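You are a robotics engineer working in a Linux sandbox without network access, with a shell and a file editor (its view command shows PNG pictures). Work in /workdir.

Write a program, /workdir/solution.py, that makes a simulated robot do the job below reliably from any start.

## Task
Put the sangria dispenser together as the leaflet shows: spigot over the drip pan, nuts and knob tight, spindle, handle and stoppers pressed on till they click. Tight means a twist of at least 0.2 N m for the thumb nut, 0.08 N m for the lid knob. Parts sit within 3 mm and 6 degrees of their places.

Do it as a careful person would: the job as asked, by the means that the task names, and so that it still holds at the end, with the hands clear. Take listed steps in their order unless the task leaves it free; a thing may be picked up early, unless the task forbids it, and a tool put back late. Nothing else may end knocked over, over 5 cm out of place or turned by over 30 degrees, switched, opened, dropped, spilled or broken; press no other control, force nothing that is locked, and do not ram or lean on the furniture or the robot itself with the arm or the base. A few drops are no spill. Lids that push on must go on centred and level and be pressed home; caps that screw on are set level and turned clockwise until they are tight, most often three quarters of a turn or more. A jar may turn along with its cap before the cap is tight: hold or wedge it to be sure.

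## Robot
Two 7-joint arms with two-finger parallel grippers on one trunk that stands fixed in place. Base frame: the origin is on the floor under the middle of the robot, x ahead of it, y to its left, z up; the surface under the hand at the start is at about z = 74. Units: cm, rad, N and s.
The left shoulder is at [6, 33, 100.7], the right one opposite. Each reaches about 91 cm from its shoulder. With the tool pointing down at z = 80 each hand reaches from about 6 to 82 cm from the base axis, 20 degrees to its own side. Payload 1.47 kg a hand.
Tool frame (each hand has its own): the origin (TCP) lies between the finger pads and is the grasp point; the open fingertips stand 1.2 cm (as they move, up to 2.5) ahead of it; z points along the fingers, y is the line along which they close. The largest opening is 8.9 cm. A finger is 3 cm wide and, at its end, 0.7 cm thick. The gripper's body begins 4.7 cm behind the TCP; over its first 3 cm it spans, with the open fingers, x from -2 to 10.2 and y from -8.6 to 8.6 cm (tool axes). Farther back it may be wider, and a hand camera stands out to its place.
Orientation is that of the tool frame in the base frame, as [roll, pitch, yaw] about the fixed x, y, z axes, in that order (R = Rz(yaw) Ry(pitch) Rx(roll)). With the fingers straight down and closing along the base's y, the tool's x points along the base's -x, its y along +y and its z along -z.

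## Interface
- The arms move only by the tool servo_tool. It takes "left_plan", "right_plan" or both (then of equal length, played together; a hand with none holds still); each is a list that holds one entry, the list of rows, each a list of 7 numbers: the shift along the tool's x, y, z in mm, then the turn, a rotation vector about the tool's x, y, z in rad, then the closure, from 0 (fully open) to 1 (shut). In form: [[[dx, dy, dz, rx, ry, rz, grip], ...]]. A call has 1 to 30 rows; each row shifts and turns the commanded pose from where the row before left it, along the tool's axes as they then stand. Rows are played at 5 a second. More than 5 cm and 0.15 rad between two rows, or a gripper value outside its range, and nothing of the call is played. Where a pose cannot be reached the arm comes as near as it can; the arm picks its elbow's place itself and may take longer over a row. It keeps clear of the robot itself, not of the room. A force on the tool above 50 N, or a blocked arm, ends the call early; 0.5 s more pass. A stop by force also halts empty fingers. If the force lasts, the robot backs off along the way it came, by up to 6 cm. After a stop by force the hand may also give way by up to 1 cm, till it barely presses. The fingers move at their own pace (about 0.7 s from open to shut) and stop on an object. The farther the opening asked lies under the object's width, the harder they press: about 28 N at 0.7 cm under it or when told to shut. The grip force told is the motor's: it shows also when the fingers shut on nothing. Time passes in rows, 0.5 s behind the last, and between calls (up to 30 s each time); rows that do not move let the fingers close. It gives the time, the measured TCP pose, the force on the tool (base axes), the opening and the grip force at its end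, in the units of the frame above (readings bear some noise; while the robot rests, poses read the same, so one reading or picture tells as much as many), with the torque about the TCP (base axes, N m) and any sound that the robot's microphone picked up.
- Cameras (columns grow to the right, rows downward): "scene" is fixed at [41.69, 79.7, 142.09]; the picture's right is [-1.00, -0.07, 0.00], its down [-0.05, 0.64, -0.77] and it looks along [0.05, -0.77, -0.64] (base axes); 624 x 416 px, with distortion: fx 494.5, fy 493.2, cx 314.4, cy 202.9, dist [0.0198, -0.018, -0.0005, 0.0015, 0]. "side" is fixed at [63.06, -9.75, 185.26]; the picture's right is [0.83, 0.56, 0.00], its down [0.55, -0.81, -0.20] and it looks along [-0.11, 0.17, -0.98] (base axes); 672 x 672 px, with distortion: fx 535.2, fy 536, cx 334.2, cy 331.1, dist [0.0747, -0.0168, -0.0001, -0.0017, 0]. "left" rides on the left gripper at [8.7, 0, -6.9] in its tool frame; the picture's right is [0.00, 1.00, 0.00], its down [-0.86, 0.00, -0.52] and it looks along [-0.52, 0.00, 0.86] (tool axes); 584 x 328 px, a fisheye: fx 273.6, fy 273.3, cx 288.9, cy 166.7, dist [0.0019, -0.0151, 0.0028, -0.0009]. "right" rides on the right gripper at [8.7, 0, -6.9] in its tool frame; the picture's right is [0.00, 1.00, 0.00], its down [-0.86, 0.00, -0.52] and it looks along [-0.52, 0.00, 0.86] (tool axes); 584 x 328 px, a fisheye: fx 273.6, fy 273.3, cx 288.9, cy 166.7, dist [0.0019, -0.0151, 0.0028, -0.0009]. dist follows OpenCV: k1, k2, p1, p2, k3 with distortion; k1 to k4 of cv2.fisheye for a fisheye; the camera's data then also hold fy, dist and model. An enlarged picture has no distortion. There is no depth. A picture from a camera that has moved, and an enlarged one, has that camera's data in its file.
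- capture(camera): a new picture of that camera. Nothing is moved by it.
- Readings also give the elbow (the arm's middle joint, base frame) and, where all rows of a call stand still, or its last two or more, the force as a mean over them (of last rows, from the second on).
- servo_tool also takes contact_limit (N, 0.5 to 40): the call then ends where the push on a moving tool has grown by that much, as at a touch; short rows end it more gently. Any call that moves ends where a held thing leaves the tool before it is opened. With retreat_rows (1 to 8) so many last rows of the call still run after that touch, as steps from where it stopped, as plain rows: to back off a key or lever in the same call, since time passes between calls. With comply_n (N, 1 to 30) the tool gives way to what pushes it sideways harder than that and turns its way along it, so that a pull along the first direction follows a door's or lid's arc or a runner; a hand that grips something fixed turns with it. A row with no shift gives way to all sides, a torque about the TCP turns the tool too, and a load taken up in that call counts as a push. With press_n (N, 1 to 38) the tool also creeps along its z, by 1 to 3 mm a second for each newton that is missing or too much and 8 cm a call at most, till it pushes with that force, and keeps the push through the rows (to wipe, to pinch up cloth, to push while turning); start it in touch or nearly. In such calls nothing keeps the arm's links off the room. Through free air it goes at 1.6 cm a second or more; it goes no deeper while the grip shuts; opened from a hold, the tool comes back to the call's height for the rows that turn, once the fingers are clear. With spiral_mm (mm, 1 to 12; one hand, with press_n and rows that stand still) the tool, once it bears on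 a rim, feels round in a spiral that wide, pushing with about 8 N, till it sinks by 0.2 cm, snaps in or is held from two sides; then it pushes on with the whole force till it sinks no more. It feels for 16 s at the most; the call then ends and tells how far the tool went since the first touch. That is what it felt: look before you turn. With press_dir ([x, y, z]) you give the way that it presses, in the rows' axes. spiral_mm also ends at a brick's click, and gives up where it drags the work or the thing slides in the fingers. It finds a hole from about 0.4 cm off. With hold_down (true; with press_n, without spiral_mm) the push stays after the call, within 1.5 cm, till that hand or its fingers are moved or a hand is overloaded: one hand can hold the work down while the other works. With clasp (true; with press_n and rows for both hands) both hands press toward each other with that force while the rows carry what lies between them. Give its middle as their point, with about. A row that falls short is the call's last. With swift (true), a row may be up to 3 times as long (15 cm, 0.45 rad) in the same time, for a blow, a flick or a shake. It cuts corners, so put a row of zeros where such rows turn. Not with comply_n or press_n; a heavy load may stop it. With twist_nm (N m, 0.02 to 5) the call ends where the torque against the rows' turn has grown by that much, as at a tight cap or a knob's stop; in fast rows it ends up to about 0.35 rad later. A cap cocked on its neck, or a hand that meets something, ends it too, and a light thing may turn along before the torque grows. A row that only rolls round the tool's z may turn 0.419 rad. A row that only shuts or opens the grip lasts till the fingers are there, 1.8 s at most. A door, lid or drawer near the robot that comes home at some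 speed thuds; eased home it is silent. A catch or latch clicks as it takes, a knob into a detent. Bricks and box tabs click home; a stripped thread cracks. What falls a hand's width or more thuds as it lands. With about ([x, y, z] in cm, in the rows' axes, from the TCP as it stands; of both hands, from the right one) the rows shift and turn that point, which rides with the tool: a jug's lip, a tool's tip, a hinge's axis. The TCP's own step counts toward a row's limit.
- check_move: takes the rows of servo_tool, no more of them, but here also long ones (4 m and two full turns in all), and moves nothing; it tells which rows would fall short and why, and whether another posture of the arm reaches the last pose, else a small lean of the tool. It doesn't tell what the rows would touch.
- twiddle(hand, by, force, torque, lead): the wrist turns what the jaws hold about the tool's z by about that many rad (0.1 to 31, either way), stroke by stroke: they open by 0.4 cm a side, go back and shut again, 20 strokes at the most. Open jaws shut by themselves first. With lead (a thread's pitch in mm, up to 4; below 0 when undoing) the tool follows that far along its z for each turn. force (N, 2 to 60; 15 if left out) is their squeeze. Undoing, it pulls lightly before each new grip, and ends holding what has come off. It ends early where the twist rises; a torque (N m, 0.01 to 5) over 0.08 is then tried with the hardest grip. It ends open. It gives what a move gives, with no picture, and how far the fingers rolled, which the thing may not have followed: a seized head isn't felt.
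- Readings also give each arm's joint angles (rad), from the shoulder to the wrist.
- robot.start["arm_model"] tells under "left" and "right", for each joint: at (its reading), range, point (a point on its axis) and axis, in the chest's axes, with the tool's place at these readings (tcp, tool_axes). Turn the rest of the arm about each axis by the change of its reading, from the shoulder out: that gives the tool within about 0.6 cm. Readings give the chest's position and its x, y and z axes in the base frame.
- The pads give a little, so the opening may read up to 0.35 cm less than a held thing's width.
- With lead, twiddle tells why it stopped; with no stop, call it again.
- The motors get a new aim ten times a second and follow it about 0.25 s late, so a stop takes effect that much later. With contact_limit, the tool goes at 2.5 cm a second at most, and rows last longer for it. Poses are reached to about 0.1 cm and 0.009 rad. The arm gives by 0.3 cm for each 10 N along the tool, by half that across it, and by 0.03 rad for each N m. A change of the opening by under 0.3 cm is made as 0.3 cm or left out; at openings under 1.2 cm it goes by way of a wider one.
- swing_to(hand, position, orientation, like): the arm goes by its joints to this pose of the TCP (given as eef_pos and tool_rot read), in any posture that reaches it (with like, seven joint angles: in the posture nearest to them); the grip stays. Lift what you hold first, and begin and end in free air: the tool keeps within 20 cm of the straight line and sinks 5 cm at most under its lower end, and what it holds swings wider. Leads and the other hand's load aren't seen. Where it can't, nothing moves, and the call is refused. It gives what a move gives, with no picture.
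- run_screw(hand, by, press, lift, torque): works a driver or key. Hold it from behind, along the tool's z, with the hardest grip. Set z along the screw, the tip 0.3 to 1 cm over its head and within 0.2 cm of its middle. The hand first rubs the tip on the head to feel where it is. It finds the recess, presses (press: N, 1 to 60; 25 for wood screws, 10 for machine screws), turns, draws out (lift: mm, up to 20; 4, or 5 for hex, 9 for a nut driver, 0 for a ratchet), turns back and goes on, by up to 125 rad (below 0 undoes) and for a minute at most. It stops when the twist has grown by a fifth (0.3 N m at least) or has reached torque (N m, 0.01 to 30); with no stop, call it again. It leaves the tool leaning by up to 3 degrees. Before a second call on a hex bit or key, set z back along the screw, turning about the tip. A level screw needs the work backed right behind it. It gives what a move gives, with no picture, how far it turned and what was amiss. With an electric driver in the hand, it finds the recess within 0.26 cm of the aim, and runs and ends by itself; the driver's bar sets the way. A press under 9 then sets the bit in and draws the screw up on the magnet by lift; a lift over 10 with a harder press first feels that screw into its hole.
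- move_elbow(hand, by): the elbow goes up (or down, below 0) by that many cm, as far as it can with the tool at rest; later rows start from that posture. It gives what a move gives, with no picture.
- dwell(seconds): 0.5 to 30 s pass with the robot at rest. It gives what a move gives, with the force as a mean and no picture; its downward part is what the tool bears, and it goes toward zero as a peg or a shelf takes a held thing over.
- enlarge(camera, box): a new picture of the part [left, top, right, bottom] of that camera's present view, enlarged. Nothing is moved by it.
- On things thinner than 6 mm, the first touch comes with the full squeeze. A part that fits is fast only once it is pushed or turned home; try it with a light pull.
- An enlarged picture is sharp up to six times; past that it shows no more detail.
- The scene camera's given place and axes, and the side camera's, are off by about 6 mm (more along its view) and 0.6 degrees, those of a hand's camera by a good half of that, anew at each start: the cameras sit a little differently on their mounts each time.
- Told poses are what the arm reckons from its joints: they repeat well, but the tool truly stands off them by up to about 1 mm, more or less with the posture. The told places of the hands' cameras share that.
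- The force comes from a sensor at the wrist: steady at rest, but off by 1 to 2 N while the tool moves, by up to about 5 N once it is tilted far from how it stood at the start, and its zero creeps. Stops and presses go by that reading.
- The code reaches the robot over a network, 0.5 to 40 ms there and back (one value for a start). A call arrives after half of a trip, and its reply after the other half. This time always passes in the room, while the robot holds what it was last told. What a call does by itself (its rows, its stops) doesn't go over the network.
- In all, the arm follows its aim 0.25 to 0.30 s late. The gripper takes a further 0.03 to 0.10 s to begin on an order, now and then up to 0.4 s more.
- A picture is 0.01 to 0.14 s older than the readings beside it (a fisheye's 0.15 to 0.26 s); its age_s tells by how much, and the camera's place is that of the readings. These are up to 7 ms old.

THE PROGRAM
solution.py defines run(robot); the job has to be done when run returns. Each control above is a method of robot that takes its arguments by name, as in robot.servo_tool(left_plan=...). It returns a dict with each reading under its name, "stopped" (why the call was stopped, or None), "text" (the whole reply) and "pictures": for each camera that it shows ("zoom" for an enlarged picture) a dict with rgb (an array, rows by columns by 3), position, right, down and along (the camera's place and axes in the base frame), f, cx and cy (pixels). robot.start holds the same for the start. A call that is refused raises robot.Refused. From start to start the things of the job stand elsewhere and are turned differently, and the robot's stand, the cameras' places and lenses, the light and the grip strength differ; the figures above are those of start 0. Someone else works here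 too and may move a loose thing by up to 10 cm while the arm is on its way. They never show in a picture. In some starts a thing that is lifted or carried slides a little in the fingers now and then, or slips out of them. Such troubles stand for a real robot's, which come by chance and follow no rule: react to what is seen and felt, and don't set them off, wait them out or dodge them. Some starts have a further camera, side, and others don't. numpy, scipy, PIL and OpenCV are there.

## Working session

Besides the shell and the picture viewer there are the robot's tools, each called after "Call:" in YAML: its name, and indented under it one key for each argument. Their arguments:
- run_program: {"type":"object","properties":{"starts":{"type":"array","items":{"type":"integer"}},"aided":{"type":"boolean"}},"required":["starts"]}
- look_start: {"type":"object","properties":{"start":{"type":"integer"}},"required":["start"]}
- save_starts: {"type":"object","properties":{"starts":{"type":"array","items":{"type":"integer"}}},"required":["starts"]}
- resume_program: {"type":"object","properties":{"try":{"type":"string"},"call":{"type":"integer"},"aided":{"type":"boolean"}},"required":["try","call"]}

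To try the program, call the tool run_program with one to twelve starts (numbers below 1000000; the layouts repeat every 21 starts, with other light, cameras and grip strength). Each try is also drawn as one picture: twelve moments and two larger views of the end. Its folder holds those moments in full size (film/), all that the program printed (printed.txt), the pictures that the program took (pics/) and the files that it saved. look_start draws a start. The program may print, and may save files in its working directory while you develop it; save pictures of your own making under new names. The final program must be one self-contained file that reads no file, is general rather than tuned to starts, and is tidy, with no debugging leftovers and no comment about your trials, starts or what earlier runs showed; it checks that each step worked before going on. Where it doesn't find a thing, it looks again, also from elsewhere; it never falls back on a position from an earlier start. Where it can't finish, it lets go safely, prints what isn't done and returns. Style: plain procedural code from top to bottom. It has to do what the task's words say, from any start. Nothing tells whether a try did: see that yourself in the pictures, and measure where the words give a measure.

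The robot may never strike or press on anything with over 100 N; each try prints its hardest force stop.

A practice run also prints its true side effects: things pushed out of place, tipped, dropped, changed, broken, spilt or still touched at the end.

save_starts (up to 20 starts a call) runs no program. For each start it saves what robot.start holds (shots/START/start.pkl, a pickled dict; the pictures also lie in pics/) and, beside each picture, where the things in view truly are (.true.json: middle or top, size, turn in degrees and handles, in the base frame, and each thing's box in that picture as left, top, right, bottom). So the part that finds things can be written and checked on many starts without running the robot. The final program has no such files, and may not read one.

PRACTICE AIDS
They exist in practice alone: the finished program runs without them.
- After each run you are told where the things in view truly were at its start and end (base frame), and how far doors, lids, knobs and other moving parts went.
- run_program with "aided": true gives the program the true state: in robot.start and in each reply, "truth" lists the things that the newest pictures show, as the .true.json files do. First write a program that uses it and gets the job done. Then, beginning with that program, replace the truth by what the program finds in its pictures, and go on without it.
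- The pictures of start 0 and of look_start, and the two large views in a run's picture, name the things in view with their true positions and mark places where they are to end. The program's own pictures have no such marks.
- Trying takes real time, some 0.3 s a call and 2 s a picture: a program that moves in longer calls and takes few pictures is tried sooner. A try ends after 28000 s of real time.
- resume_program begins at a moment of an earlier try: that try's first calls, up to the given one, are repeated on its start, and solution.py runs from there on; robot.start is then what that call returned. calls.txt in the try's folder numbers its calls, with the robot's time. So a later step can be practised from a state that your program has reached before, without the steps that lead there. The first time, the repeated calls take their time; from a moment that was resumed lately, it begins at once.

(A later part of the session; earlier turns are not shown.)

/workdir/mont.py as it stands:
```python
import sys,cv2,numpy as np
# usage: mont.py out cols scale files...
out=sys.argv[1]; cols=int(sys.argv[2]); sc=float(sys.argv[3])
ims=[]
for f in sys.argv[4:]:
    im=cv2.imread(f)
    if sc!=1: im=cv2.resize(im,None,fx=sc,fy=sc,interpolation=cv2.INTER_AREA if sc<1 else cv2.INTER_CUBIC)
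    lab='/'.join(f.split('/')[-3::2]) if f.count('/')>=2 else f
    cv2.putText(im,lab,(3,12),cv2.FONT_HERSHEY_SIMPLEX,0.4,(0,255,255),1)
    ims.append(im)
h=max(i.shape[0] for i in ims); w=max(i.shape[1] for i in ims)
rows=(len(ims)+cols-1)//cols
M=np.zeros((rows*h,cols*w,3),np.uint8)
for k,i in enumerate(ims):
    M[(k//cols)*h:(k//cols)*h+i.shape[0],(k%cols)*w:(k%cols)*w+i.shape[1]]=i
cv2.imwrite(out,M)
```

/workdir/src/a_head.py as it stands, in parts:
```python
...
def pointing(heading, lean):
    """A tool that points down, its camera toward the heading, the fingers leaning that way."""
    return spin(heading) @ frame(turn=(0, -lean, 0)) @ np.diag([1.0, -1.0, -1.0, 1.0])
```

Call:
run_program:
  starts: [1,2,3,4,5,10]
  aided: true

```text
start 1: the program ran to its end; ended at 54 s after 42 calls; force stops 0; side effects: none; picture: runs/012_start1/film.png
truly, at the start (base frame, cm): dispenser base middle [58.7, 5.6, 81.1], turned -87.0 degrees; wooden leg middle [47.6, 44.6, 78.7], turned -100.0 degrees; wooden leg middle [36.8, 15.2, 78.7], turned 110.0 degrees; wooden leg middle [64.0, 43.2, 78.7], turned 117.0 degrees; wooden leg middle [75.1, 43.3, 78.7], turned -45.0 degrees; wooden shelf middle [48.9, 30.7, 74.7], turned -7.0 degrees; drip pan middle [44.5, -11.9, 74.8], turned -98.0 degrees; drip grate middle [55.5, -11.4, 74.8], turned -150.0 degrees; dispenser jar middle [71.2, 29.6, 82.0], turned -89.0 degrees; ice tube middle [50.1, -26.5, 80.1], turned 155.0 degrees; fruit basket middle [82.7, -24.8, 80.1], turned 28.0 degrees; wooden lid middle [89.2, -10.6, 75.5], turned 101.0 degrees; thumb nut middle [42.5, 4.8, 74.7], turned -99.0 degrees; thumb nut middle [38.8, -30.2, 74.7], turned 58.0 degrees; thumb nut middle [70.8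, -18.8, 74.7], turned -63.0 degrees; thumb nut middle [73.2, -13.1, 74.7], turned 89.0 degrees
truly, at the end (base frame, cm): dispenser base middle [58.7, 5.6, 81.1], turned -87.0 degrees; wooden leg middle [47.6, 44.6, 78.7], turned -100.0 degrees; wooden leg middle [36.8, 15.2, 78.7], turned 110.0 degrees; wooden leg middle [64.0, 43.2, 78.7], turned 117.0 degrees; wooden leg middle [75.1, 43.3, 78.7], turned -45.0 degrees; wooden shelf middle [48.9, 30.7, 74.7], turned -7.0 degrees; drip pan middle [44.5, -11.9, 74.8], turned -98.0 degrees; drip grate middle [55.5, -11.4, 74.8], turned -150.0 degrees; dispenser jar middle [71.2, 29.6, 82.0], turned -89.0 degrees; ice tube middle [50.1, -26.5, 80.1], turned 155.0 degrees; fruit basket middle [82.7, -24.8, 80.1], turned 28.0 degrees; wooden lid middle [89.2, -10.6, 75.5], turned 101.0 degrees; thumb nut middle [42.5, 4.8, 74.7], turned -99.0 degrees; thumb nut middle [38.8, -30.2, 74.7], turned 58.0 degrees; thumb nut middle [70.8, -18.8, 74.7], turned -63.0 degrees; thumb nut middle [73.2, -13.1, 74.7], turned 89.0 degrees
swing left dq [ 0.69 -0.04 -0.18 -0.49 -0.07  0.44 -2.61] dt 3.7 real 2.8 qerr 0.065 perr [-0.04 -0.02  0.07] None settle [ 0.02  0.02 -0.04]
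swing right dq [-0.36 -0.12 -0.08 -0.19 -0.04  0.21  2.7 ] dt 3.8 real 3.3 qerr 0.065 perr [ 0.02 -0.07  0.03] None settle [0.   0.02 0.  ]
swing left dq [ 0.06 -0.1  -0.06  0.31 -0.18 -0.69  0.08] dt 1.5 real 1.5 qerr 0.013 perr [0.01 0.03 0.  ] None settle [ 0.01 -0.01 -0.03]
swing right dq [ 0.06 -0.1  -0.05  0.31 -0.18 -0.69  0.09] dt 1.6 real 1.8 qerr 0.021 perr [-0.03  0.   -0.05] None settle [0.   0.01 0.03]
swing left dq [-0.6  -0.36 -0.01  0.22  0.23  0.61 -0.69] dt 1.7 real 2.3 qerr 0.005 perr [ 0.02  0.08 -0.04] None settle [ 0.   -0.01 -0.01]
swing right dq [-0.6  -0.35 -0.02  0.21  0.23  0.62 -0.69] dt 2.3 real 2.4 qerr 0.01 perr [ 0.09  0.05 -0.06] None settle [0.   0.01 0.01]
no ik left
swing left dq [ 0.86  1.17  0.   -1.05 -0.17  0.03  2.37] dt 3.4 real 4.4 qerr 0.01 perr [-0.03 -0.01  0.02] None settle [ 0.    0.01 -0.01]
swing left dq [ 0.23 -0.57 -0.01  0.95 -0.45 -0.69 -0.75] dt 1.8 real 2.2 qerr 0.139 perr [-0.03  0.06  0.03] None settle [ 0.01 -0.03  0.  ]
swing left dq [-0.27  0.25 -0.13 -0.42  0.85  0.26 -2.34] dt 3.4 real 3.2 qerr 0.007 perr [ 0.02 -0.06 -0.02] None settle [-0.01  0.   -0.01]
swing left dq [-0.68 -0.85 -0.01  0.52 -0.24  0.4   0.71] dt 1.7 real 2.4 qerr 0.007 perr [-0.01  0.03  0.04] None settle [ 0.02 -0.01 -0.02]
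swing right dq [ 0.99  0.97  0.01 -0.69 -0.05 -0.28 -2.58] dt 4.4 real 5.1 qerr 0.051 perr [ 0.02 -0.07  0.  ] None settle [0.01 0.01 0.03]
no ik right
swing right dq [ 0.3  -0.09 -0.05  0.26 -0.55 -0.24  4.31] dt 5.6 real 7.5 qerr 0.058 perr [ 0.06 -0.01 -0.  ] None settle [ 0.01 -0.02  0.01]
swing right dq [-0.44  0.14  0.06 -0.29  0.81  0.12 -2.24] dt 3.3 real 3.7 qerr 0.051 perr [-0.02 -0.06  0.01] None settle [ 0.01 -0.02 -0.01]
swing right dq [-0.82 -1.01 -0.05  0.72 -0.18  0.41  0.51] dt 2.0 real 2.7 qerr 0.005 perr [ 0.   -0.08  0.01] None settle [0.01 0.   0.01]
clock 54.2 real 89.68097233772278 began 329.1924183368683

start 2: the program ran to its end; ended at 54 s after 42 calls; force stops 0; side effects: none; picture: runs/012_start2/film.png
truly, at the start (base frame, cm): dispenser base middle [62.8, -4.2, 81.1], turned -90.0 degrees; wooden leg middle [55.3, 34.3, 78.7], turned -43.0 degrees; wooden leg middle [72.4, 32.4, 78.7], turned 68.0 degrees; wooden leg middle [42.5, 27.5, 78.7], turned 90.0 degrees; wooden leg middle [55.6, 28.3, 78.7], turned 99.0 degrees; wooden shelf middle [53.5, 15.6, 74.7], turned -89.0 degrees; drip pan middle [45.7, -16.6, 74.8], turned 88.0 degrees; drip grate middle [80.2, 0.7, 74.8], turned 77.0 degrees; dispenser jar middle [75.6, 20.2, 82.0], turned -71.0 degrees; ice tube middle [55.4, -18.7, 80.1], turned 160.0 degrees; fruit basket middle [54.4, -34.7, 80.1], turned 67.0 degrees; wooden lid middle [89.8, -27.4, 75.5], turned 12.0 degrees; thumb nut middle [45.0, -25.4, 74.7], turned -104.0 degrees; thumb nut middle [65.2, -22.4, 74.7], turned -144.0 degrees; thumb nut middle [75.8, -19.6, 74.7], turned -162.0 degrees; thumb nut middle [44.0, -35.0, 74.7], turned 112.0 degrees
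truly, at the end (base frame, cm): dispenser base middle [62.8, -4.2, 81.1], turned -90.0 degrees; wooden leg middle [55.3, 34.3, 78.7], turned -43.0 degrees; wooden leg middle [72.4, 32.4, 78.7], turned 68.0 degrees; wooden leg middle [42.5, 27.5, 78.7], turned 90.0 degrees; wooden leg middle [55.6, 28.3, 78.7], turned 99.0 degrees; wooden shelf middle [53.5, 15.6, 74.7], turned -89.0 degrees; drip pan middle [45.7, -16.6, 74.8], turned 88.0 degrees; drip grate middle [80.2, 0.7, 74.8], turned 77.0 degrees; dispenser jar middle [75.6, 20.2, 82.0], turned -71.0 degrees; ice tube middle [55.4, -18.7, 80.1], turned 160.0 degrees; fruit basket middle [54.4, -34.7, 80.1], turned 67.0 degrees; wooden lid middle [89.8, -27.4, 75.5], turned 12.0 degrees; thumb nut middle [45.0, -25.4, 74.7], turned -104.0 degrees; thumb nut middle [65.2, -22.4, 74.7], turned -144.0 degrees; thumb nut middle [75.8, -19.6, 74.7], turned -162.0 degrees; thumb nut middle [44.0, -35.0, 74.7], turned 112.0 degrees
swing left dq [-0.62  0.18  0.73 -0.42  0.26  0.23  3.14] dt 4.3 real 4.4 qerr 0.015 perr [0.03 0.   0.01] None settle [-0.02 -0.01 -0.03]
swing right dq [-0.7   0.1   0.32 -0.36  0.07  0.18  2.72] dt 3.8 real 3.9 qerr 0.022 perr [ 0.04 -0.07  0.01] None settle [0.   0.02 0.01]
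swing left dq [-0.02 -0.1   0.01  0.31 -0.17 -0.69  0.07] dt 1.5 real 2.0 qerr 0.011 perr [ 0.02  0.04 -0.04] None settle [ 0.   -0.01  0.04]
swing right dq [-0.03 -0.1   0.02  0.31 -0.17 -0.69  0.07] dt 1.6 real 1.8 qerr 0.007 perr [-0.04 -0.01  0.05] None settle [ 0.    0.01 -0.03]
swing left dq [-0.61 -0.35 -0.01  0.21  0.22  0.62 -0.69] dt 1.7 real 2.4 qerr 0.007 perr [-0.03  0.04  0.02] None settle [ 0.01 -0.01  0.01]
swing right dq [-0.61 -0.35 -0.01  0.21  0.23  0.62 -0.7 ] dt 1.7 real 2.3 qerr 0.003 perr [-0.04 -0.04  0.02] None settle [0.04 0.02 0.01]
swing left dq [ 0.93  1.06  0.   -0.83 -0.05 -0.24 -2.65] dt 3.7 real 4.3 qerr 0.073 perr [-0.01  0.01 -0.01] None settle [0.01 0.   0.01]
no ik left
swing left dq [ 0.3  -0.14 -0.07  0.34 -0.54 -0.31  4.28] dt 5.5 real 5.7 qerr 0.052 perr [-0.01 -0.   -0.03] None settle [0.   0.01 0.01]
swing left dq [-0.41  0.21  0.05 -0.41  0.8   0.22 -2.21] dt 3.3 real 3.8 qerr 0.031 perr [-0.06 -0.02 -0.02] None settle [ 0.01 -0.01 -0.01]
swing left dq [-0.79 -1.13 -0.03  0.9  -0.18  0.34  0.55] dt 2.0 real 3.1 qerr 0.01 perr [-0.05  0.03 -0.05] None settle [ 0.03 -0.01  0.  ]
no ik right
swing right dq [ 0.85  1.44  0.   -1.48 -0.17  0.2   2.34] dt 3.4 real 4.9 qerr 0.038 perr [0.01 0.05 0.06] None settle [-0.01 -0.05 -0.02]
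swing right dq [ 0.18 -0.72  0.04  1.25 -0.47 -0.87 -0.74] dt 2.2 real 2.9 qerr 0.07 perr [-0.06 -0.01 -0.  ] None settle [ 0.07 -0.06  0.01]
swing right dq [-0.31  0.28 -0.07 -0.49  0.85  0.32 -2.29] dt 3.3 real 4.2 qerr 0.066 perr [0.03 0.02 0.07] None settle [-0.02 -0.01 -0.02]
swing right dq [-0.63 -1.01 -0.06  0.72 -0.2   0.35  0.68] dt 1.9 real 2.8 qerr 0.006 perr [-0.06 -0.08 -0.03] None settle [ 0.04  0.06 -0.01]
clock 54.0 real 95.85738706588745 began 330.6200292110443

start 3: the program ran to its end; ended at 64 s after 48 calls; force stops 0; side effects: none; picture: runs/012_start3/film.png
truly, at the start (base frame, cm): dispenser base middle [48.4, 5.6, 81.1], turned 92.0 degrees; wooden leg middle [31.6, 25.2, 78.7], turned 50.0 degrees; wooden leg middle [72.7, 42.8, 78.7], turned 79.0 degrees; wooden leg middle [42.7, 41.4, 78.7], turned 138.0 degrees; wooden leg middle [60.3, 44.2, 78.7], turned -85.0 degrees; wooden shelf middle [43.5, 26.8, 74.7], turned -90.0 degrees; drip pan middle [34.9, -19.2, 74.8], turned -108.0 degrees; drip grate middle [45.4, -18.7, 74.8], turned 117.0 degrees; dispenser jar middle [63.2, 26.5, 82.0], turned 92.0 degrees; ice tube middle [72.3, -18.4, 80.1], turned -78.0 degrees; fruit basket middle [65.9, -24.9, 80.1], turned -177.0 degrees; wooden lid middle [73.2, -6.2, 75.5], turned -75.0 degrees; thumb nut middle [32.5, 5.8, 74.7], turned 109.0 degrees; thumb nut middle [36.5, -28.6, 74.7], turned 136.0 degrees; thumb nut middle [54.2, -21.0, 74.7], turned -117.0 degrees; thumb nut middle [43.0, -8.5, 74.7], turned -38.0 degrees
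truly, at the end (base frame, cm): dispenser base middle [48.4, 5.6, 81.1], turned 92.0 degrees; wooden leg middle [31.6, 25.2, 78.7], turned 50.0 degrees; wooden leg middle [72.7, 42.8, 78.7], turned 79.0 degrees; wooden leg middle [42.7, 41.4, 78.7], turned 138.0 degrees; wooden leg middle [60.3, 44.2, 78.7], turned -85.0 degrees; wooden shelf middle [43.5, 26.8, 74.7], turned -90.0 degrees; drip pan middle [34.9, -19.2, 74.8], turned -108.0 degrees; drip grate middle [45.4, -18.7, 74.8], turned 117.0 degrees; dispenser jar middle [63.2, 26.5, 82.0], turned 92.0 degrees; ice tube middle [72.3, -18.4, 80.1], turned -78.0 degrees; fruit basket middle [65.9, -24.9, 80.1], turned -177.0 degrees; wooden lid middle [73.2, -6.2, 75.5], turned -75.0 degrees; thumb nut middle [32.5, 5.8, 74.7], turned 109.0 degrees; thumb nut middle [36.5, -28.6, 74.7], turned 136.0 degrees; thumb nut middle [54.2, -21.0, 74.7], turned -117.0 degrees; thumb nut middle [43.0, -8.5, 74.7], turned -38.0 degrees
swing left dq [-1.1   0.59  0.86 -0.45  0.56 -0.02  2.73] dt 3.9 real 4.4 qerr 0.022 perr [-0.01  0.01 -0.05] None settle [-0.02  0.01  0.02]
swing right dq [ 0.17 -0.4  -0.48  0.03  0.05  0.26  2.82] dt 3.9 real 4.2 qerr 0.022 perr [ 0.01 -0.02 -0.01] None settle [ 0.01  0.02 -0.01]
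swing left dq [-0.03 -0.09  0.02  0.3  -0.16 -0.68  0.07] dt 1.6 real 1.8 qerr 0.006 perr [ 0.    0.01 -0.06] None settle [0.   0.   0.05]
swing right dq [ 0.01 -0.1  -0.02  0.31 -0.18 -0.69  0.08] dt 1.6 real 2.0 qerr 0.047 perr [-0.01  0.   -0.05] None settle [0.   0.01 0.01]
swing left dq [-0.61 -0.35 -0.    0.21  0.23  0.62 -0.69] dt 1.8 real 2.1 qerr 0.01 perr [-0.05  0.03 -0.04] None settle [ 0.04 -0.03  0.01]
swing right dq [-0.57 -0.36 -0.04  0.21  0.21  0.62 -0.68] dt 1.5 real 2.2 qerr 0.01 perr [-0.03 -0.04 -0.01] None settle [0.05 0.01 0.01]
swing left dq [ 0.93  0.46  0.01 -0.1  -0.05 -0.36 -2.64] dt 3.7 real 4.3 qerr 0.022 perr [-0.01 -0.03  0.03] None settle [0.01 0.04 0.01]
swing left dq [ 0.05  0.38 -0.02 -0.48 -0.12  0.29  5.13] dt 6.5 real 7.2 qerr 0.093 perr [-0.01 -0.02 -0.  ] None settle [0. 0. 0.]
swing left dq [ 0.41 -0.46 -0.09  0.68 -0.47 -0.45 -0.7 ] dt 1.5 real 1.8 qerr 0.043 perr [-0.   -0.02  0.06] None settle [ 0.    0.   -0.02]
swing left dq [-0.48  0.16 -0.04 -0.25  0.86  0.07 -2.44] dt 3.5 real 4.2 qerr 0.037 perr [-0.    0.   -0.01] None settle [0.01 0.01 0.  ]
swing left dq [-0.8  -0.52  0.04  0.14 -0.23  0.48  0.65] dt 1.8 real 2.0 qerr 0.01 perr [-0.06  0.04  0.01] None settle [ 0.04 -0.03  0.  ]
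swing right dq [ 1.12  0.7   0.01 -0.35 -0.07 -0.35 -2.44] dt 3.5 real 2.8 qerr 0.237 perr [-0.02  0.03  0.02] None settle [ 0.01 -0.04  0.  ]
swing right dq [ 0.22  0.41 -0.24 -0.61 -0.07  0.39  5.06] dt 6.4 real 4.6 qerr 0.014 perr [-0.02 -0.02  0.04] None settle [ 0.    0.   -0.01]
swing right dq [ 0.31 -0.41  0.01  0.72 -0.5  -0.49 -0.71] dt 1.6 real 1.6 qerr 0.152 perr [-0.04 -0.05  0.06] None settle [ 0.02  0.01 -0.03]
swing right dq [-0.31  0.02 -0.15 -0.1   0.83 -0.07 -2.34] dt 3.4 real 2.8 qerr 0.017 perr [-0.01 -0.02 -0.01] None settle [ 0.02  0.   -0.01]
swing right dq [-0.99 -0.71  0.02  0.33 -0.19  0.52  0.42] dt 2.0 real 2.1 qerr 0.008 perr [-0.02 -0.02 -0.05] None settle [-0.01  0.    0.01]
clock 64.5 real 100.8033299446106 began 368.8805994987488

start 4: the program ran to its end; ended at 58 s after 45 calls; force stops 0; side effects: none; picture: runs/012_start4/film.png
truly, at the start (base frame, cm): dispenser base middle [53.0, -5.2, 81.1], turned -89.0 degrees; wooden leg middle [49.4, 31.9, 78.7], turned 166.0 degrees; wooden leg middle [41.0, 31.0, 78.7], turned -96.0 degrees; wooden leg middle [35.8, 33.8, 78.7], turned 162.0 degrees; wooden leg middle [61.7, 31.3, 78.7], turned 30.0 degrees; wooden shelf middle [46.5, 14.9, 74.7], turned -92.0 degrees; drip pan middle [62.3, -24.6, 74.8], turned -21.0 degrees; drip grate middle [35.2, -5.2, 74.8], turned -80.0 degrees; dispenser jar middle [68.6, 15.3, 82.0], turned -6.0 degrees; ice tube middle [78.1, -35.6, 80.1], turned 9.0 degrees; fruit basket middle [42.5, -37.9, 80.1], turned -38.0 degrees; wooden lid middle [77.8, -22.7, 75.5], turned -72.0 degrees; thumb nut middle [37.0, -24.5, 74.7], turned -71.0 degrees; thumb nut middle [50.4, -23.9, 74.7], turned -91.0 degrees; thumb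 nut middle [42.7, -22.5, 74.7], turned 22.0 degrees; thumb nut middle [38.9, -30.5, 74.7], turned -147.0 degrees
truly, at the end (base frame, cm): dispenser base middle [53.0, -5.2, 81.1], turned -89.0 degrees; wooden leg middle [49.4, 31.9, 78.7], turned 166.0 degrees; wooden leg middle [41.0, 31.0, 78.7], turned -96.0 degrees; wooden leg middle [35.8, 33.8, 78.7], turned 162.0 degrees; wooden leg middle [61.7, 31.3, 78.7], turned 30.0 degrees; wooden shelf middle [46.5, 14.9, 74.7], turned -92.0 degrees; drip pan middle [62.3, -24.6, 74.8], turned -21.0 degrees; drip grate middle [35.2, -5.2, 74.8], turned -80.0 degrees; dispenser jar middle [68.6, 15.3, 82.0], turned -6.0 degrees; ice tube middle [78.1, -35.6, 80.1], turned 9.0 degrees; fruit basket middle [42.5, -37.9, 80.1], turned -38.0 degrees; wooden lid middle [77.8, -22.7, 75.5], turned -72.0 degrees; thumb nut middle [37.0, -24.5, 74.7], turned -71.0 degrees; thumb nut middle [50.4, -23.9, 74.7], turned -91.0 degrees; thumb nut middle [42.7, -22.5, 74.7], turned 22.0 degrees; thumb nut middle [38.9, -30.5, 74.7], turned -147.0 degrees
swing left dq [-0.41 -0.01  0.23 -0.27  0.02  0.19  2.94] dt 4.1 real 4.7 qerr 0.013 perr [ 0.   -0.01 -0.01] None settle [ 0.    0.02 -0.03]
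swing right dq [-1.13  0.26  0.88 -0.5   0.36  0.29  2.71] dt 3.9 real 4.2 qerr 0.021 perr [-0.03 -0.02  0.04] None settle [-0.01  0.   -0.01]
swing left dq [-0.02 -0.1   0.01  0.31 -0.17 -0.69  0.07] dt 1.6 real 1.8 qerr 0.016 perr [-0.01 -0.02 -0.03] None settle [-0.01  0.    0.04]
swing right dq [-0.03 -0.09  0.02  0.3  -0.17 -0.68  0.07] dt 1.6 real 2.0 qerr 0.007 perr [0.   0.   0.01] None settle [ 0.    0.   -0.02]
swing left dq [-0.6  -0.35 -0.01  0.21  0.23  0.61 -0.69] dt 1.7 real 2.3 qerr 0.006 perr [-0.02  0.07  0.05] None settle [ 0.04 -0.02  0.  ]
swing right dq [-0.61 -0.35 -0.01  0.22  0.23  0.62 -0.7 ] dt 1.7 real 2.1 qerr 0.008 perr [-0.03  0.02 -0.01] None settle [ 0.    0.   -0.01]
swing left dq [ 1.06  0.8   0.   -0.48 -0.06 -0.33 -2.52] dt 3.6 real 4.2 qerr 0.044 perr [ 0.02 -0.05  0.02] None settle [0.   0.04 0.02]
swing left dq [ 0.04  0.46 -0.04 -0.71 -0.08  0.44  5.07] dt 6.5 real 7.4 qerr 0.047 perr [ 0.01 -0.02  0.05] None settle [-0.01  0.   -0.03]
swing left dq [ 0.25 -0.51  0.05  0.9  -0.51 -0.6  -0.71] dt 1.8 real 2.1 qerr 0.096 perr [-0.06 -0.03  0.04] None settle [ 0.07  0.03 -0.01]
swing left dq [-0.34  0.07 -0.09 -0.18  0.84  0.   -2.32] dt 3.4 real 3.9 qerr 0.072 perr [-0.01 -0.02  0.02] None settle [-0.02 -0.01  0.  ]
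swing left dq [-0.85 -0.83 -0.07  0.48 -0.18  0.48  0.47] dt 1.8 real 1.9 qerr 0.006 perr [-0.06  0.05 -0.01] None settle [ 0.1   0.   -0.02]
no ik right
swing right dq [ 0.92  0.97  0.   -0.76 -0.16 -0.05  2.44] dt 3.5 real 2.9 qerr 0.042 perr [-0.02  0.05 -0.03] None settle [-0.01 -0.05  0.01]
swing right dq [ 0.31 -0.5  -0.04  0.78 -0.46 -0.56 -0.72] dt 1.7 real 1.9 qerr 0.039 perr [-0.03 -0.04  0.03] None settle [ 0.05 -0.02 -0.02]
swing right dq [-0.43  0.2  -0.04 -0.32  0.87  0.15 -2.4 ] dt 3.5 real 2.6 qerr 0.216 perr [ 0.01 -0.05 -0.  ] None settle [-0.02  0.02  0.02]
swing right dq [-0.95 -0.68  0.21  0.3  -0.23  0.45  0.67] dt 2.0 real 1.8 qerr 0.008 perr [ 0.01 -0.05 -0.04] None settle [-0.03  0.07  0.03]
clock 57.7 real 93.34681797027588 began 368.2052958011627

start 5: the program ran to its end; ended at 54 s after 42 calls; force stops 0; side effects: none; picture: runs/012_start5/film.png
truly, at the start (base frame, cm): dispenser base middle [51.9, -12.8, 81.1], turned -85.0 degrees; wooden leg middle [33.9, -8.5, 78.7], turned -73.0 degrees; wooden leg middle [55.8, 24.5, 78.7], turned 81.0 degrees; wooden leg middle [61.6, 20.8, 78.7], turned 166.0 degrees; wooden leg middle [33.7, 25.0, 78.7], turned 105.0 degrees; wooden shelf middle [46.0, 12.2, 74.7], turned 176.0 degrees; drip pan middle [35.7, -35.6, 74.8], turned -166.0 degrees; drip grate middle [47.4, -30.8, 74.8], turned -88.0 degrees; dispenser jar middle [66.9, 5.7, 82.0], turned -91.0 degrees; ice tube middle [57.6, -44.7, 80.1], turned 162.0 degrees; fruit basket middle [57.7, -29.9, 80.1], turned -76.0 degrees; wooden lid middle [83.1, -32.1, 75.5], turned -94.0 degrees; thumb nut middle [72.5, -36.6, 74.7], turned 91.0 degrees; thumb nut middle [41.4, -46.6, 74.7], turned 84.0 degrees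; thumb nut middle [38.1, -26.5, 74.7], turned -52.0 degrees; thumb nut middle [46.9, -44.4, 74.7], turned -84.0 degrees
truly, at the end (base frame, cm): dispenser base middle [51.9, -12.8, 81.1], turned -85.0 degrees; wooden leg middle [33.9, -8.5, 78.7], turned -73.0 degrees; wooden leg middle [55.8, 24.5, 78.7], turned 81.0 degrees; wooden leg middle [61.6, 20.8, 78.7], turned 166.0 degrees; wooden leg middle [33.7, 25.0, 78.7], turned 105.0 degrees; wooden shelf middle [46.0, 12.2, 74.7], turned 176.0 degrees; drip pan middle [35.7, -35.6, 74.8], turned -166.0 degrees; drip grate middle [47.4, -30.8, 74.8], turned -88.0 degrees; dispenser jar middle [66.9, 5.7, 82.0], turned -91.0 degrees; ice tube middle [57.6, -44.7, 80.1], turned 162.0 degrees; fruit basket middle [57.7, -29.9, 80.1], turned -76.0 degrees; wooden lid middle [83.1, -32.1, 75.5], turned -94.0 degrees; thumb nut middle [72.5, -36.6, 74.7], turned 91.0 degrees; thumb nut middle [41.4, -46.6, 74.7], turned 84.0 degrees; thumb nut middle [38.1, -26.5, 74.7], turned -52.0 degrees; thumb nut middle [46.9, -44.4, 74.7], turned -84.0 degrees
swing left dq [-0.41 -0.08  0.22 -0.44  0.01  0.43  2.92] dt 4.0 real 3.5 qerr 0.043 perr [0.02 0.02 0.06] None settle [ 0.02  0.   -0.02]
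swing right dq [-1.1   0.35  0.84 -0.53  0.41  0.23  2.7 ] dt 3.8 real 3.8 qerr 0.003 perr [-0.03  0.03 -0.03] None settle [-0.01  0.    0.  ]
swing left dq [-0.05 -0.1   0.04  0.31 -0.16 -0.69  0.07] dt 1.5 real 2.0 qerr 0.012 perr [-0.02 -0.06 -0.08] None settle [0.   0.03 0.05]
swing right dq [-0.01 -0.1   0.    0.31 -0.17 -0.69  0.07] dt 1.5 real 1.7 qerr 0.027 perr [-0.04 -0.02  0.02] None settle [0.   0.03 0.  ]
swing left dq [-0.63 -0.35  0.01  0.21  0.24  0.62 -0.71] dt 1.6 real 1.9 qerr 0.007 perr [-0.03  0.03  0.04] None settle [ 0.04 -0.01 -0.01]
swing right dq [-0.59 -0.36 -0.02  0.22  0.23  0.62 -0.69] dt 2.2 real 2.6 qerr 0.004 perr [0.09 0.03 0.05] None settle [ 0.   -0.01 -0.02]
swing left dq [ 1.17  0.97  0.   -0.69 -0.07 -0.27 -2.4 ] dt 3.4 real 4.3 qerr 0.01 perr [-0.02 -0.05 -0.01] None settle [0.02 0.05 0.  ]
no ik left
swing left dq [ 0.27  0.   -0.01  0.11 -0.55 -0.11  4.27] dt 5.5 real 6.0 qerr 0.014 perr [-0.    0.02  0.04] None settle [-0.02  0.01 -0.03]
swing left dq [-0.42 -0.    0.01 -0.07  0.78 -0.08 -2.21] dt 3.3 real 3.4 qerr 0.084 perr [-0.01 -0.04 -0.01] None settle [-0.01 -0.01 -0.01]
swing left dq [-0.97 -0.96 -0.08  0.64 -0.14  0.47  0.32] dt 1.8 real 2.5 qerr 0.005 perr [-0.02  0.02  0.01] None settle [ 0.   -0.01  0.01]
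no ik right
swing right dq [ 0.81  0.8  -0.   -0.53 -0.17 -0.12  2.34] dt 4.1 real 5.8 qerr 0.117 perr [ 0.   -0.04 -0.01] None settle [0.01 0.01 0.  ]
swing right dq [ 0.38 -0.55 -0.12  0.76 -0.43 -0.54 -0.74] dt 1.6 real 2.5 qerr 0.057 perr [-0.04  0.   -0.01] None settle [ 0.07 -0.02  0.02]
swing right dq [-0.44  0.31 -0.05 -0.41  0.85  0.24 -2.42] dt 3.5 real 4.0 qerr 0.054 perr [ 0.04 -0.09  0.03] None settle [-0.02  0.02  0.  ]
swing right dq [-0.64 -0.56  0.05  0.19 -0.25  0.41  0.83] dt 2.4 real 3.0 qerr 0.009 perr [-0.02  0.01  0.01] None settle [ 0.06  0.08 -0.03]
clock 54.2 real 92.2062726020813 began 330.41372537612915

start 10: the program ran to its end; ended at 64 s after 48 calls; force stops 0; side effects: none; picture: runs/012_start10/film.png
truly, at the start (base frame, cm): dispenser base middle [35.3, -6.2, 81.1], turned -79.0 degrees; wooden leg middle [55.7, 26.2, 78.7], turned -163.0 degrees; wooden leg middle [57.6, 31.7, 78.7], turned 21.0 degrees; wooden leg middle [62.4, 30.4, 78.7], turned 171.0 degrees; wooden leg middle [65.2, 25.2, 78.7], turned 78.0 degrees; wooden shelf middle [32.6, 16.7, 74.7], turned -91.0 degrees; drip pan middle [25.0, -24.4, 74.8], turned -133.0 degrees; drip grate middle [45.7, -28.8, 74.8], turned -139.0 degrees; dispenser jar middle [56.5, 13.3, 82.0], turned -82.0 degrees; ice tube middle [37.5, -39.2, 80.1], turned 171.0 degrees; fruit basket middle [54.5, -38.7, 80.1], turned -90.0 degrees; wooden lid middle [63.8, -19.1, 75.5], turned 69.0 degrees; thumb nut middle [34.8, -28.3, 74.7], turned 68.0 degrees; thumb nut middle [24.3, -38.1, 74.7], turned -123.0 degrees; thumb nut middle [34.2, -21.7, 74.7], turned -43.0 degrees; thumb nut middle [27.8, -33.1, 74.7], turned -86.0 degrees
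truly, at the end (base frame, cm): dispenser base middle [35.3, -6.2, 81.1], turned -79.0 degrees; wooden leg middle [55.7, 26.2, 78.7], turned -163.0 degrees; wooden leg middle [57.6, 31.7, 78.7], turned 21.0 degrees; wooden leg middle [62.4, 30.4, 78.7], turned 171.0 degrees; wooden leg middle [65.2, 25.2, 78.7], turned 78.0 degrees; wooden shelf middle [32.6, 16.7, 74.7], turned -91.0 degrees; drip pan middle [25.0, -24.4, 74.8], turned -133.0 degrees; drip grate middle [45.7, -28.8, 74.8], turned -139.0 degrees; dispenser jar middle [56.5, 13.3, 82.0], turned -82.0 degrees; ice tube middle [37.5, -39.2, 80.1], turned 171.0 degrees; fruit basket middle [54.5, -38.7, 80.1], turned -90.0 degrees; wooden lid middle [63.8, -19.1, 75.5], turned 69.0 degrees; thumb nut middle [34.8, -28.3, 74.7], turned 68.0 degrees; thumb nut middle [24.3, -38.1, 74.7], turned -123.0 degrees; thumb nut middle [34.2, -21.7, 74.7], turned -43.0 degrees; thumb nut middle [27.8, -33.1, 74.7], turned -86.0 degrees
swing left dq [-0.78  0.13  0.38 -0.39  0.11  0.18  2.7 ] dt 3.8 real 2.9 qerr 0.007 perr [ 0.03 -0.03 -0.06] None settle [0.   0.   0.01]
swing right dq [ 1.2  -0.97 -1.44  0.08  0.71  0.14  2.83] dt 4.0 real 3.6 qerr 0.025 perr [-0.01  0.02 -0.03] None settle [ 0.   -0.01  0.05]
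swing left dq [-0.01 -0.1   0.01  0.31 -0.17 -0.68  0.07] dt 1.6 real 1.6 qerr 0.021 perr [-0.01  0.04 -0.03] None settle [-0.01 -0.01  0.05]
swing right dq [ 0.02 -0.1  -0.02  0.31 -0.18 -0.68  0.08] dt 1.6 real 2.0 qerr 0.009 perr [ 0.01 -0.01  0.03] None settle [-0.01  0.01 -0.01]
swing left dq [-0.6  -0.35 -0.02  0.21  0.22  0.62 -0.69] dt 1.8 real 2.3 qerr 0.006 perr [-0.04  0.07  0.02] None settle [ 0.03 -0.03  0.  ]
swing right dq [-0.61 -0.36 -0.01  0.21  0.23  0.62 -0.69] dt 1.5 real 2.0 qerr 0.007 perr [-0.03 -0.08  0.02] None settle [ 0.01  0.03 -0.02]
swing left dq [ 1.37  0.45  0.   -0.09 -0.09 -0.35 -2.19] dt 3.4 real 4.5 qerr 0.034 perr [-0.05 -0.05 -0.02] None settle [ 0.04  0.05 -0.01]
swing left dq [-0.03  0.36 -0.03 -0.46 -0.04  0.3   5.02] dt 6.4 real 6.9 qerr 0.134 perr [-0.01  0.01 -0.01] None settle [0.01 0.   0.  ]
swing left dq [ 0.54 -0.22 -0.13  0.41 -0.48 -0.23 -0.69] dt 1.5 real 2.0 qerr 0.07 perr [-0.01 -0.02  0.04] None settle [ 0.02  0.01 -0.04]
swing left dq [-0.47 -0.18 -0.07  0.14  0.74 -0.29 -2.33] dt 3.4 real 4.1 qerr 0.01 perr [0.03 0.   0.04] None settle [ 0.01  0.   -0.01]
swing left dq [-1.18 -0.4  -0.   -0.   -0.13  0.57  0.2 ] dt 2.2 real 3.7 qerr 0.006 perr [-0.01  0.01  0.02] None settle [ 0.02 -0.03 -0.02]
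swing right dq [ 1.16  0.09  0.    0.2  -0.07 -0.29 -2.4 ] dt 3.4 real 4.7 qerr 0.023 perr [-0.01  0.07 -0.02] None settle [ 0.01 -0.04  0.01]
swing right dq [-0.05  0.38  0.02 -0.38 -0.06  0.19  5.06] dt 6.4 real 7.8 qerr 0.021 perr [-0.01 -0.05 -0.04] None settle [0.01 0.01 0.01]
swing right dq [ 0.54 -0.32 -0.02  0.43 -0.48 -0.18 -0.6 ] dt 1.5 real 2.2 qerr 0.053 perr [ 0.02 -0.01 -0.04] None settle [-0.04  0.05  0.05]
swing right dq [-0.79 -0.05  0.04 -0.03  0.83 -0.18 -2.55] dt 3.7 real 5.4 qerr 0.003 perr [ 0.04  0.01 -0.  ] None settle [-0.02  0.01 -0.01]
swing right dq [-0.92 -0.11 -0.   -0.22 -0.19  0.46  0.47] dt 1.8 real 2.6 qerr 0.009 perr [-0.05 -0.01  0.  ] None settle [0.   0.01 0.01]
clock 64.2 real 109.25641870498657 began 329.4346446990967
```

```bash
cd /workdir
ls runs/012_start2/pics | head -30; python3 mont.py tmp/a.png 4 0.7 $(ls runs/012_start2/pics/*zoom.png | head -8)
```

```text
000_left.json
000_left.png
000_right.json
000_right.png
000_scene.json
000_scene.png
000_side.json
000_side.png
004_zoom.json
004_zoom.png
005_zoom.json
005_zoom.png
008_zoom.json
008_zoom.png
009_zoom.json
009_zoom.png
013_zoom.json
013_zoom.png
014_zoom.json
014_zoom.png
017_zoom.json
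017_zoom.png
018_zoom.json
018_zoom.png
027_zoom.json
027_zoom.png
031_zoom.json
031_zoom.png
035_zoom.json
035_zoom.png
```

View /workdir/tmp/a.png

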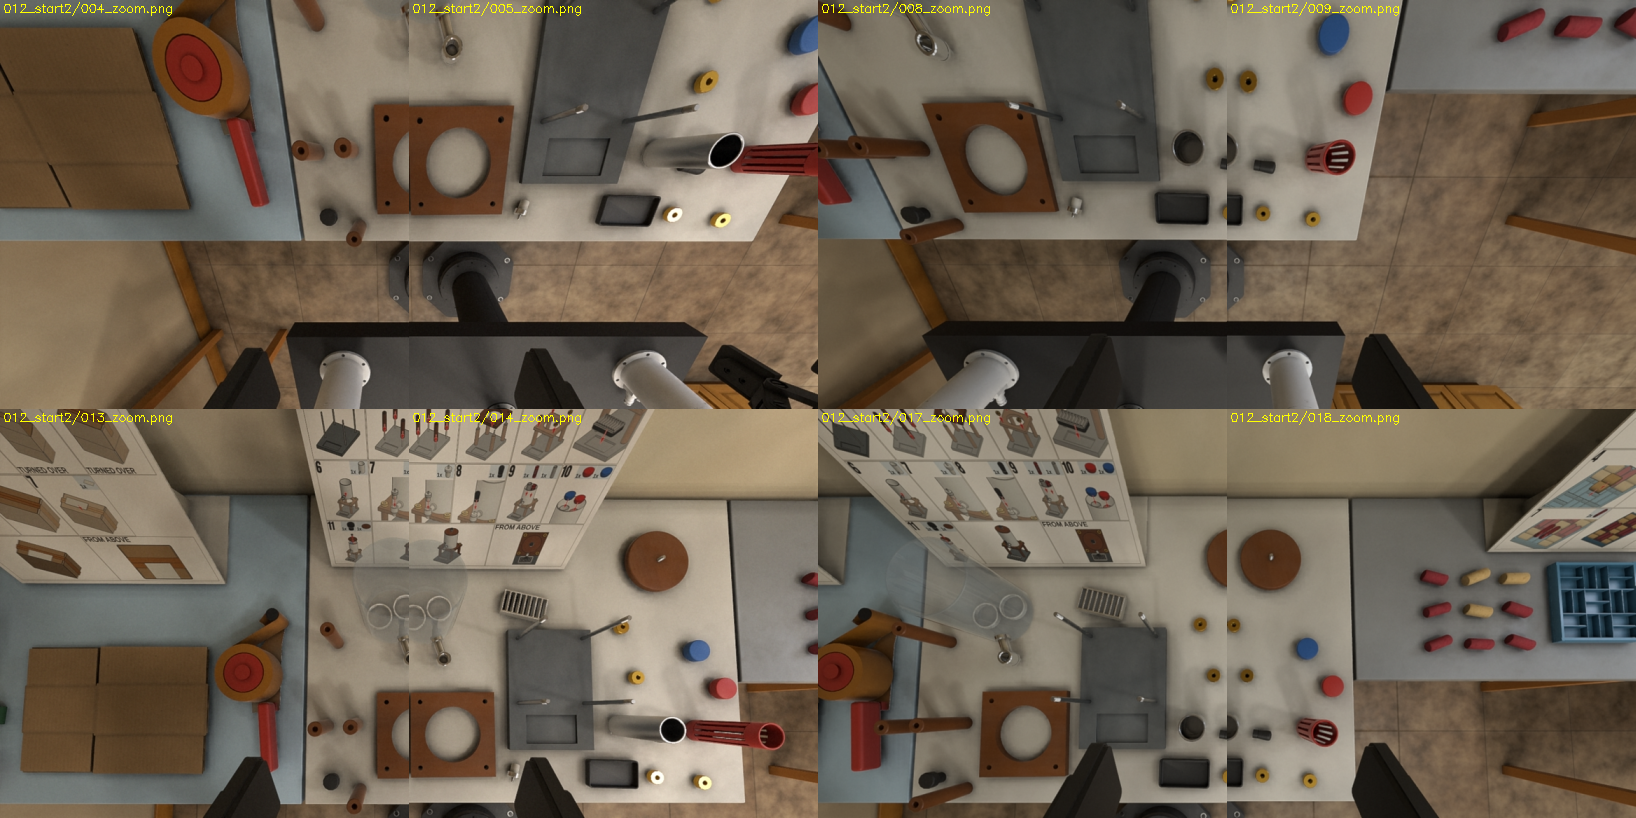

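```bash
cd /workdir && cut -c1-100 runs/007_start0/printed.txt | head -60 | tr '\n' ';' | cut -c1-1500; ls runs/007_start0/pics/*zoom.png | wc -l; python3 mont.py tmp/a.png 7 0.42 $(ls runs/007_start0/pics/*zoom.png | head -35)
```

```text
SHOT pan right;SHOT pan right;SHOT spindle right;SHOT spindle right;SHOT grate right;SHOT grate right;SHOT nut right;UNREACHABLE right [ 29.  -24.7  89.3] [-0.06 -1.77  1.18  3.15  1.06  1.21  3.05];UNREACHABLE right [ 22.4 -26.6  89.3] [-0.15 -1.69  0.74  3.16  0.78  1.24  1.88];SHOT blue right;SHOT tube right;SHOT tube right;SHOT basket right;SHOT basket right;SHOT lid right;UNREACHABLE right [ 77.2  -6.8 100.6] [ 0.65  0.26 -0.13  1.8  -0.36  0.83 -3.05];UNREACHABLE left [61.7  6.  99.8] [ 0.62  0.4  -0.21  1.46  0.07  1.2   3.05];SHOT handle left;SHOT jar left;SHOT jar left;SHOT jar left;SHOT spigot left;SHOT spigot left;SHOT spigot left;SHOT knob left;SHOT knob left;UNREACHABLE left [27.4 35.9 94.7] [-0.5  -0.59  0.34  2.82  0.79  0.46  3.05];SHOT leg left;SHOT shelf left;SHOT shelf left;
25
```

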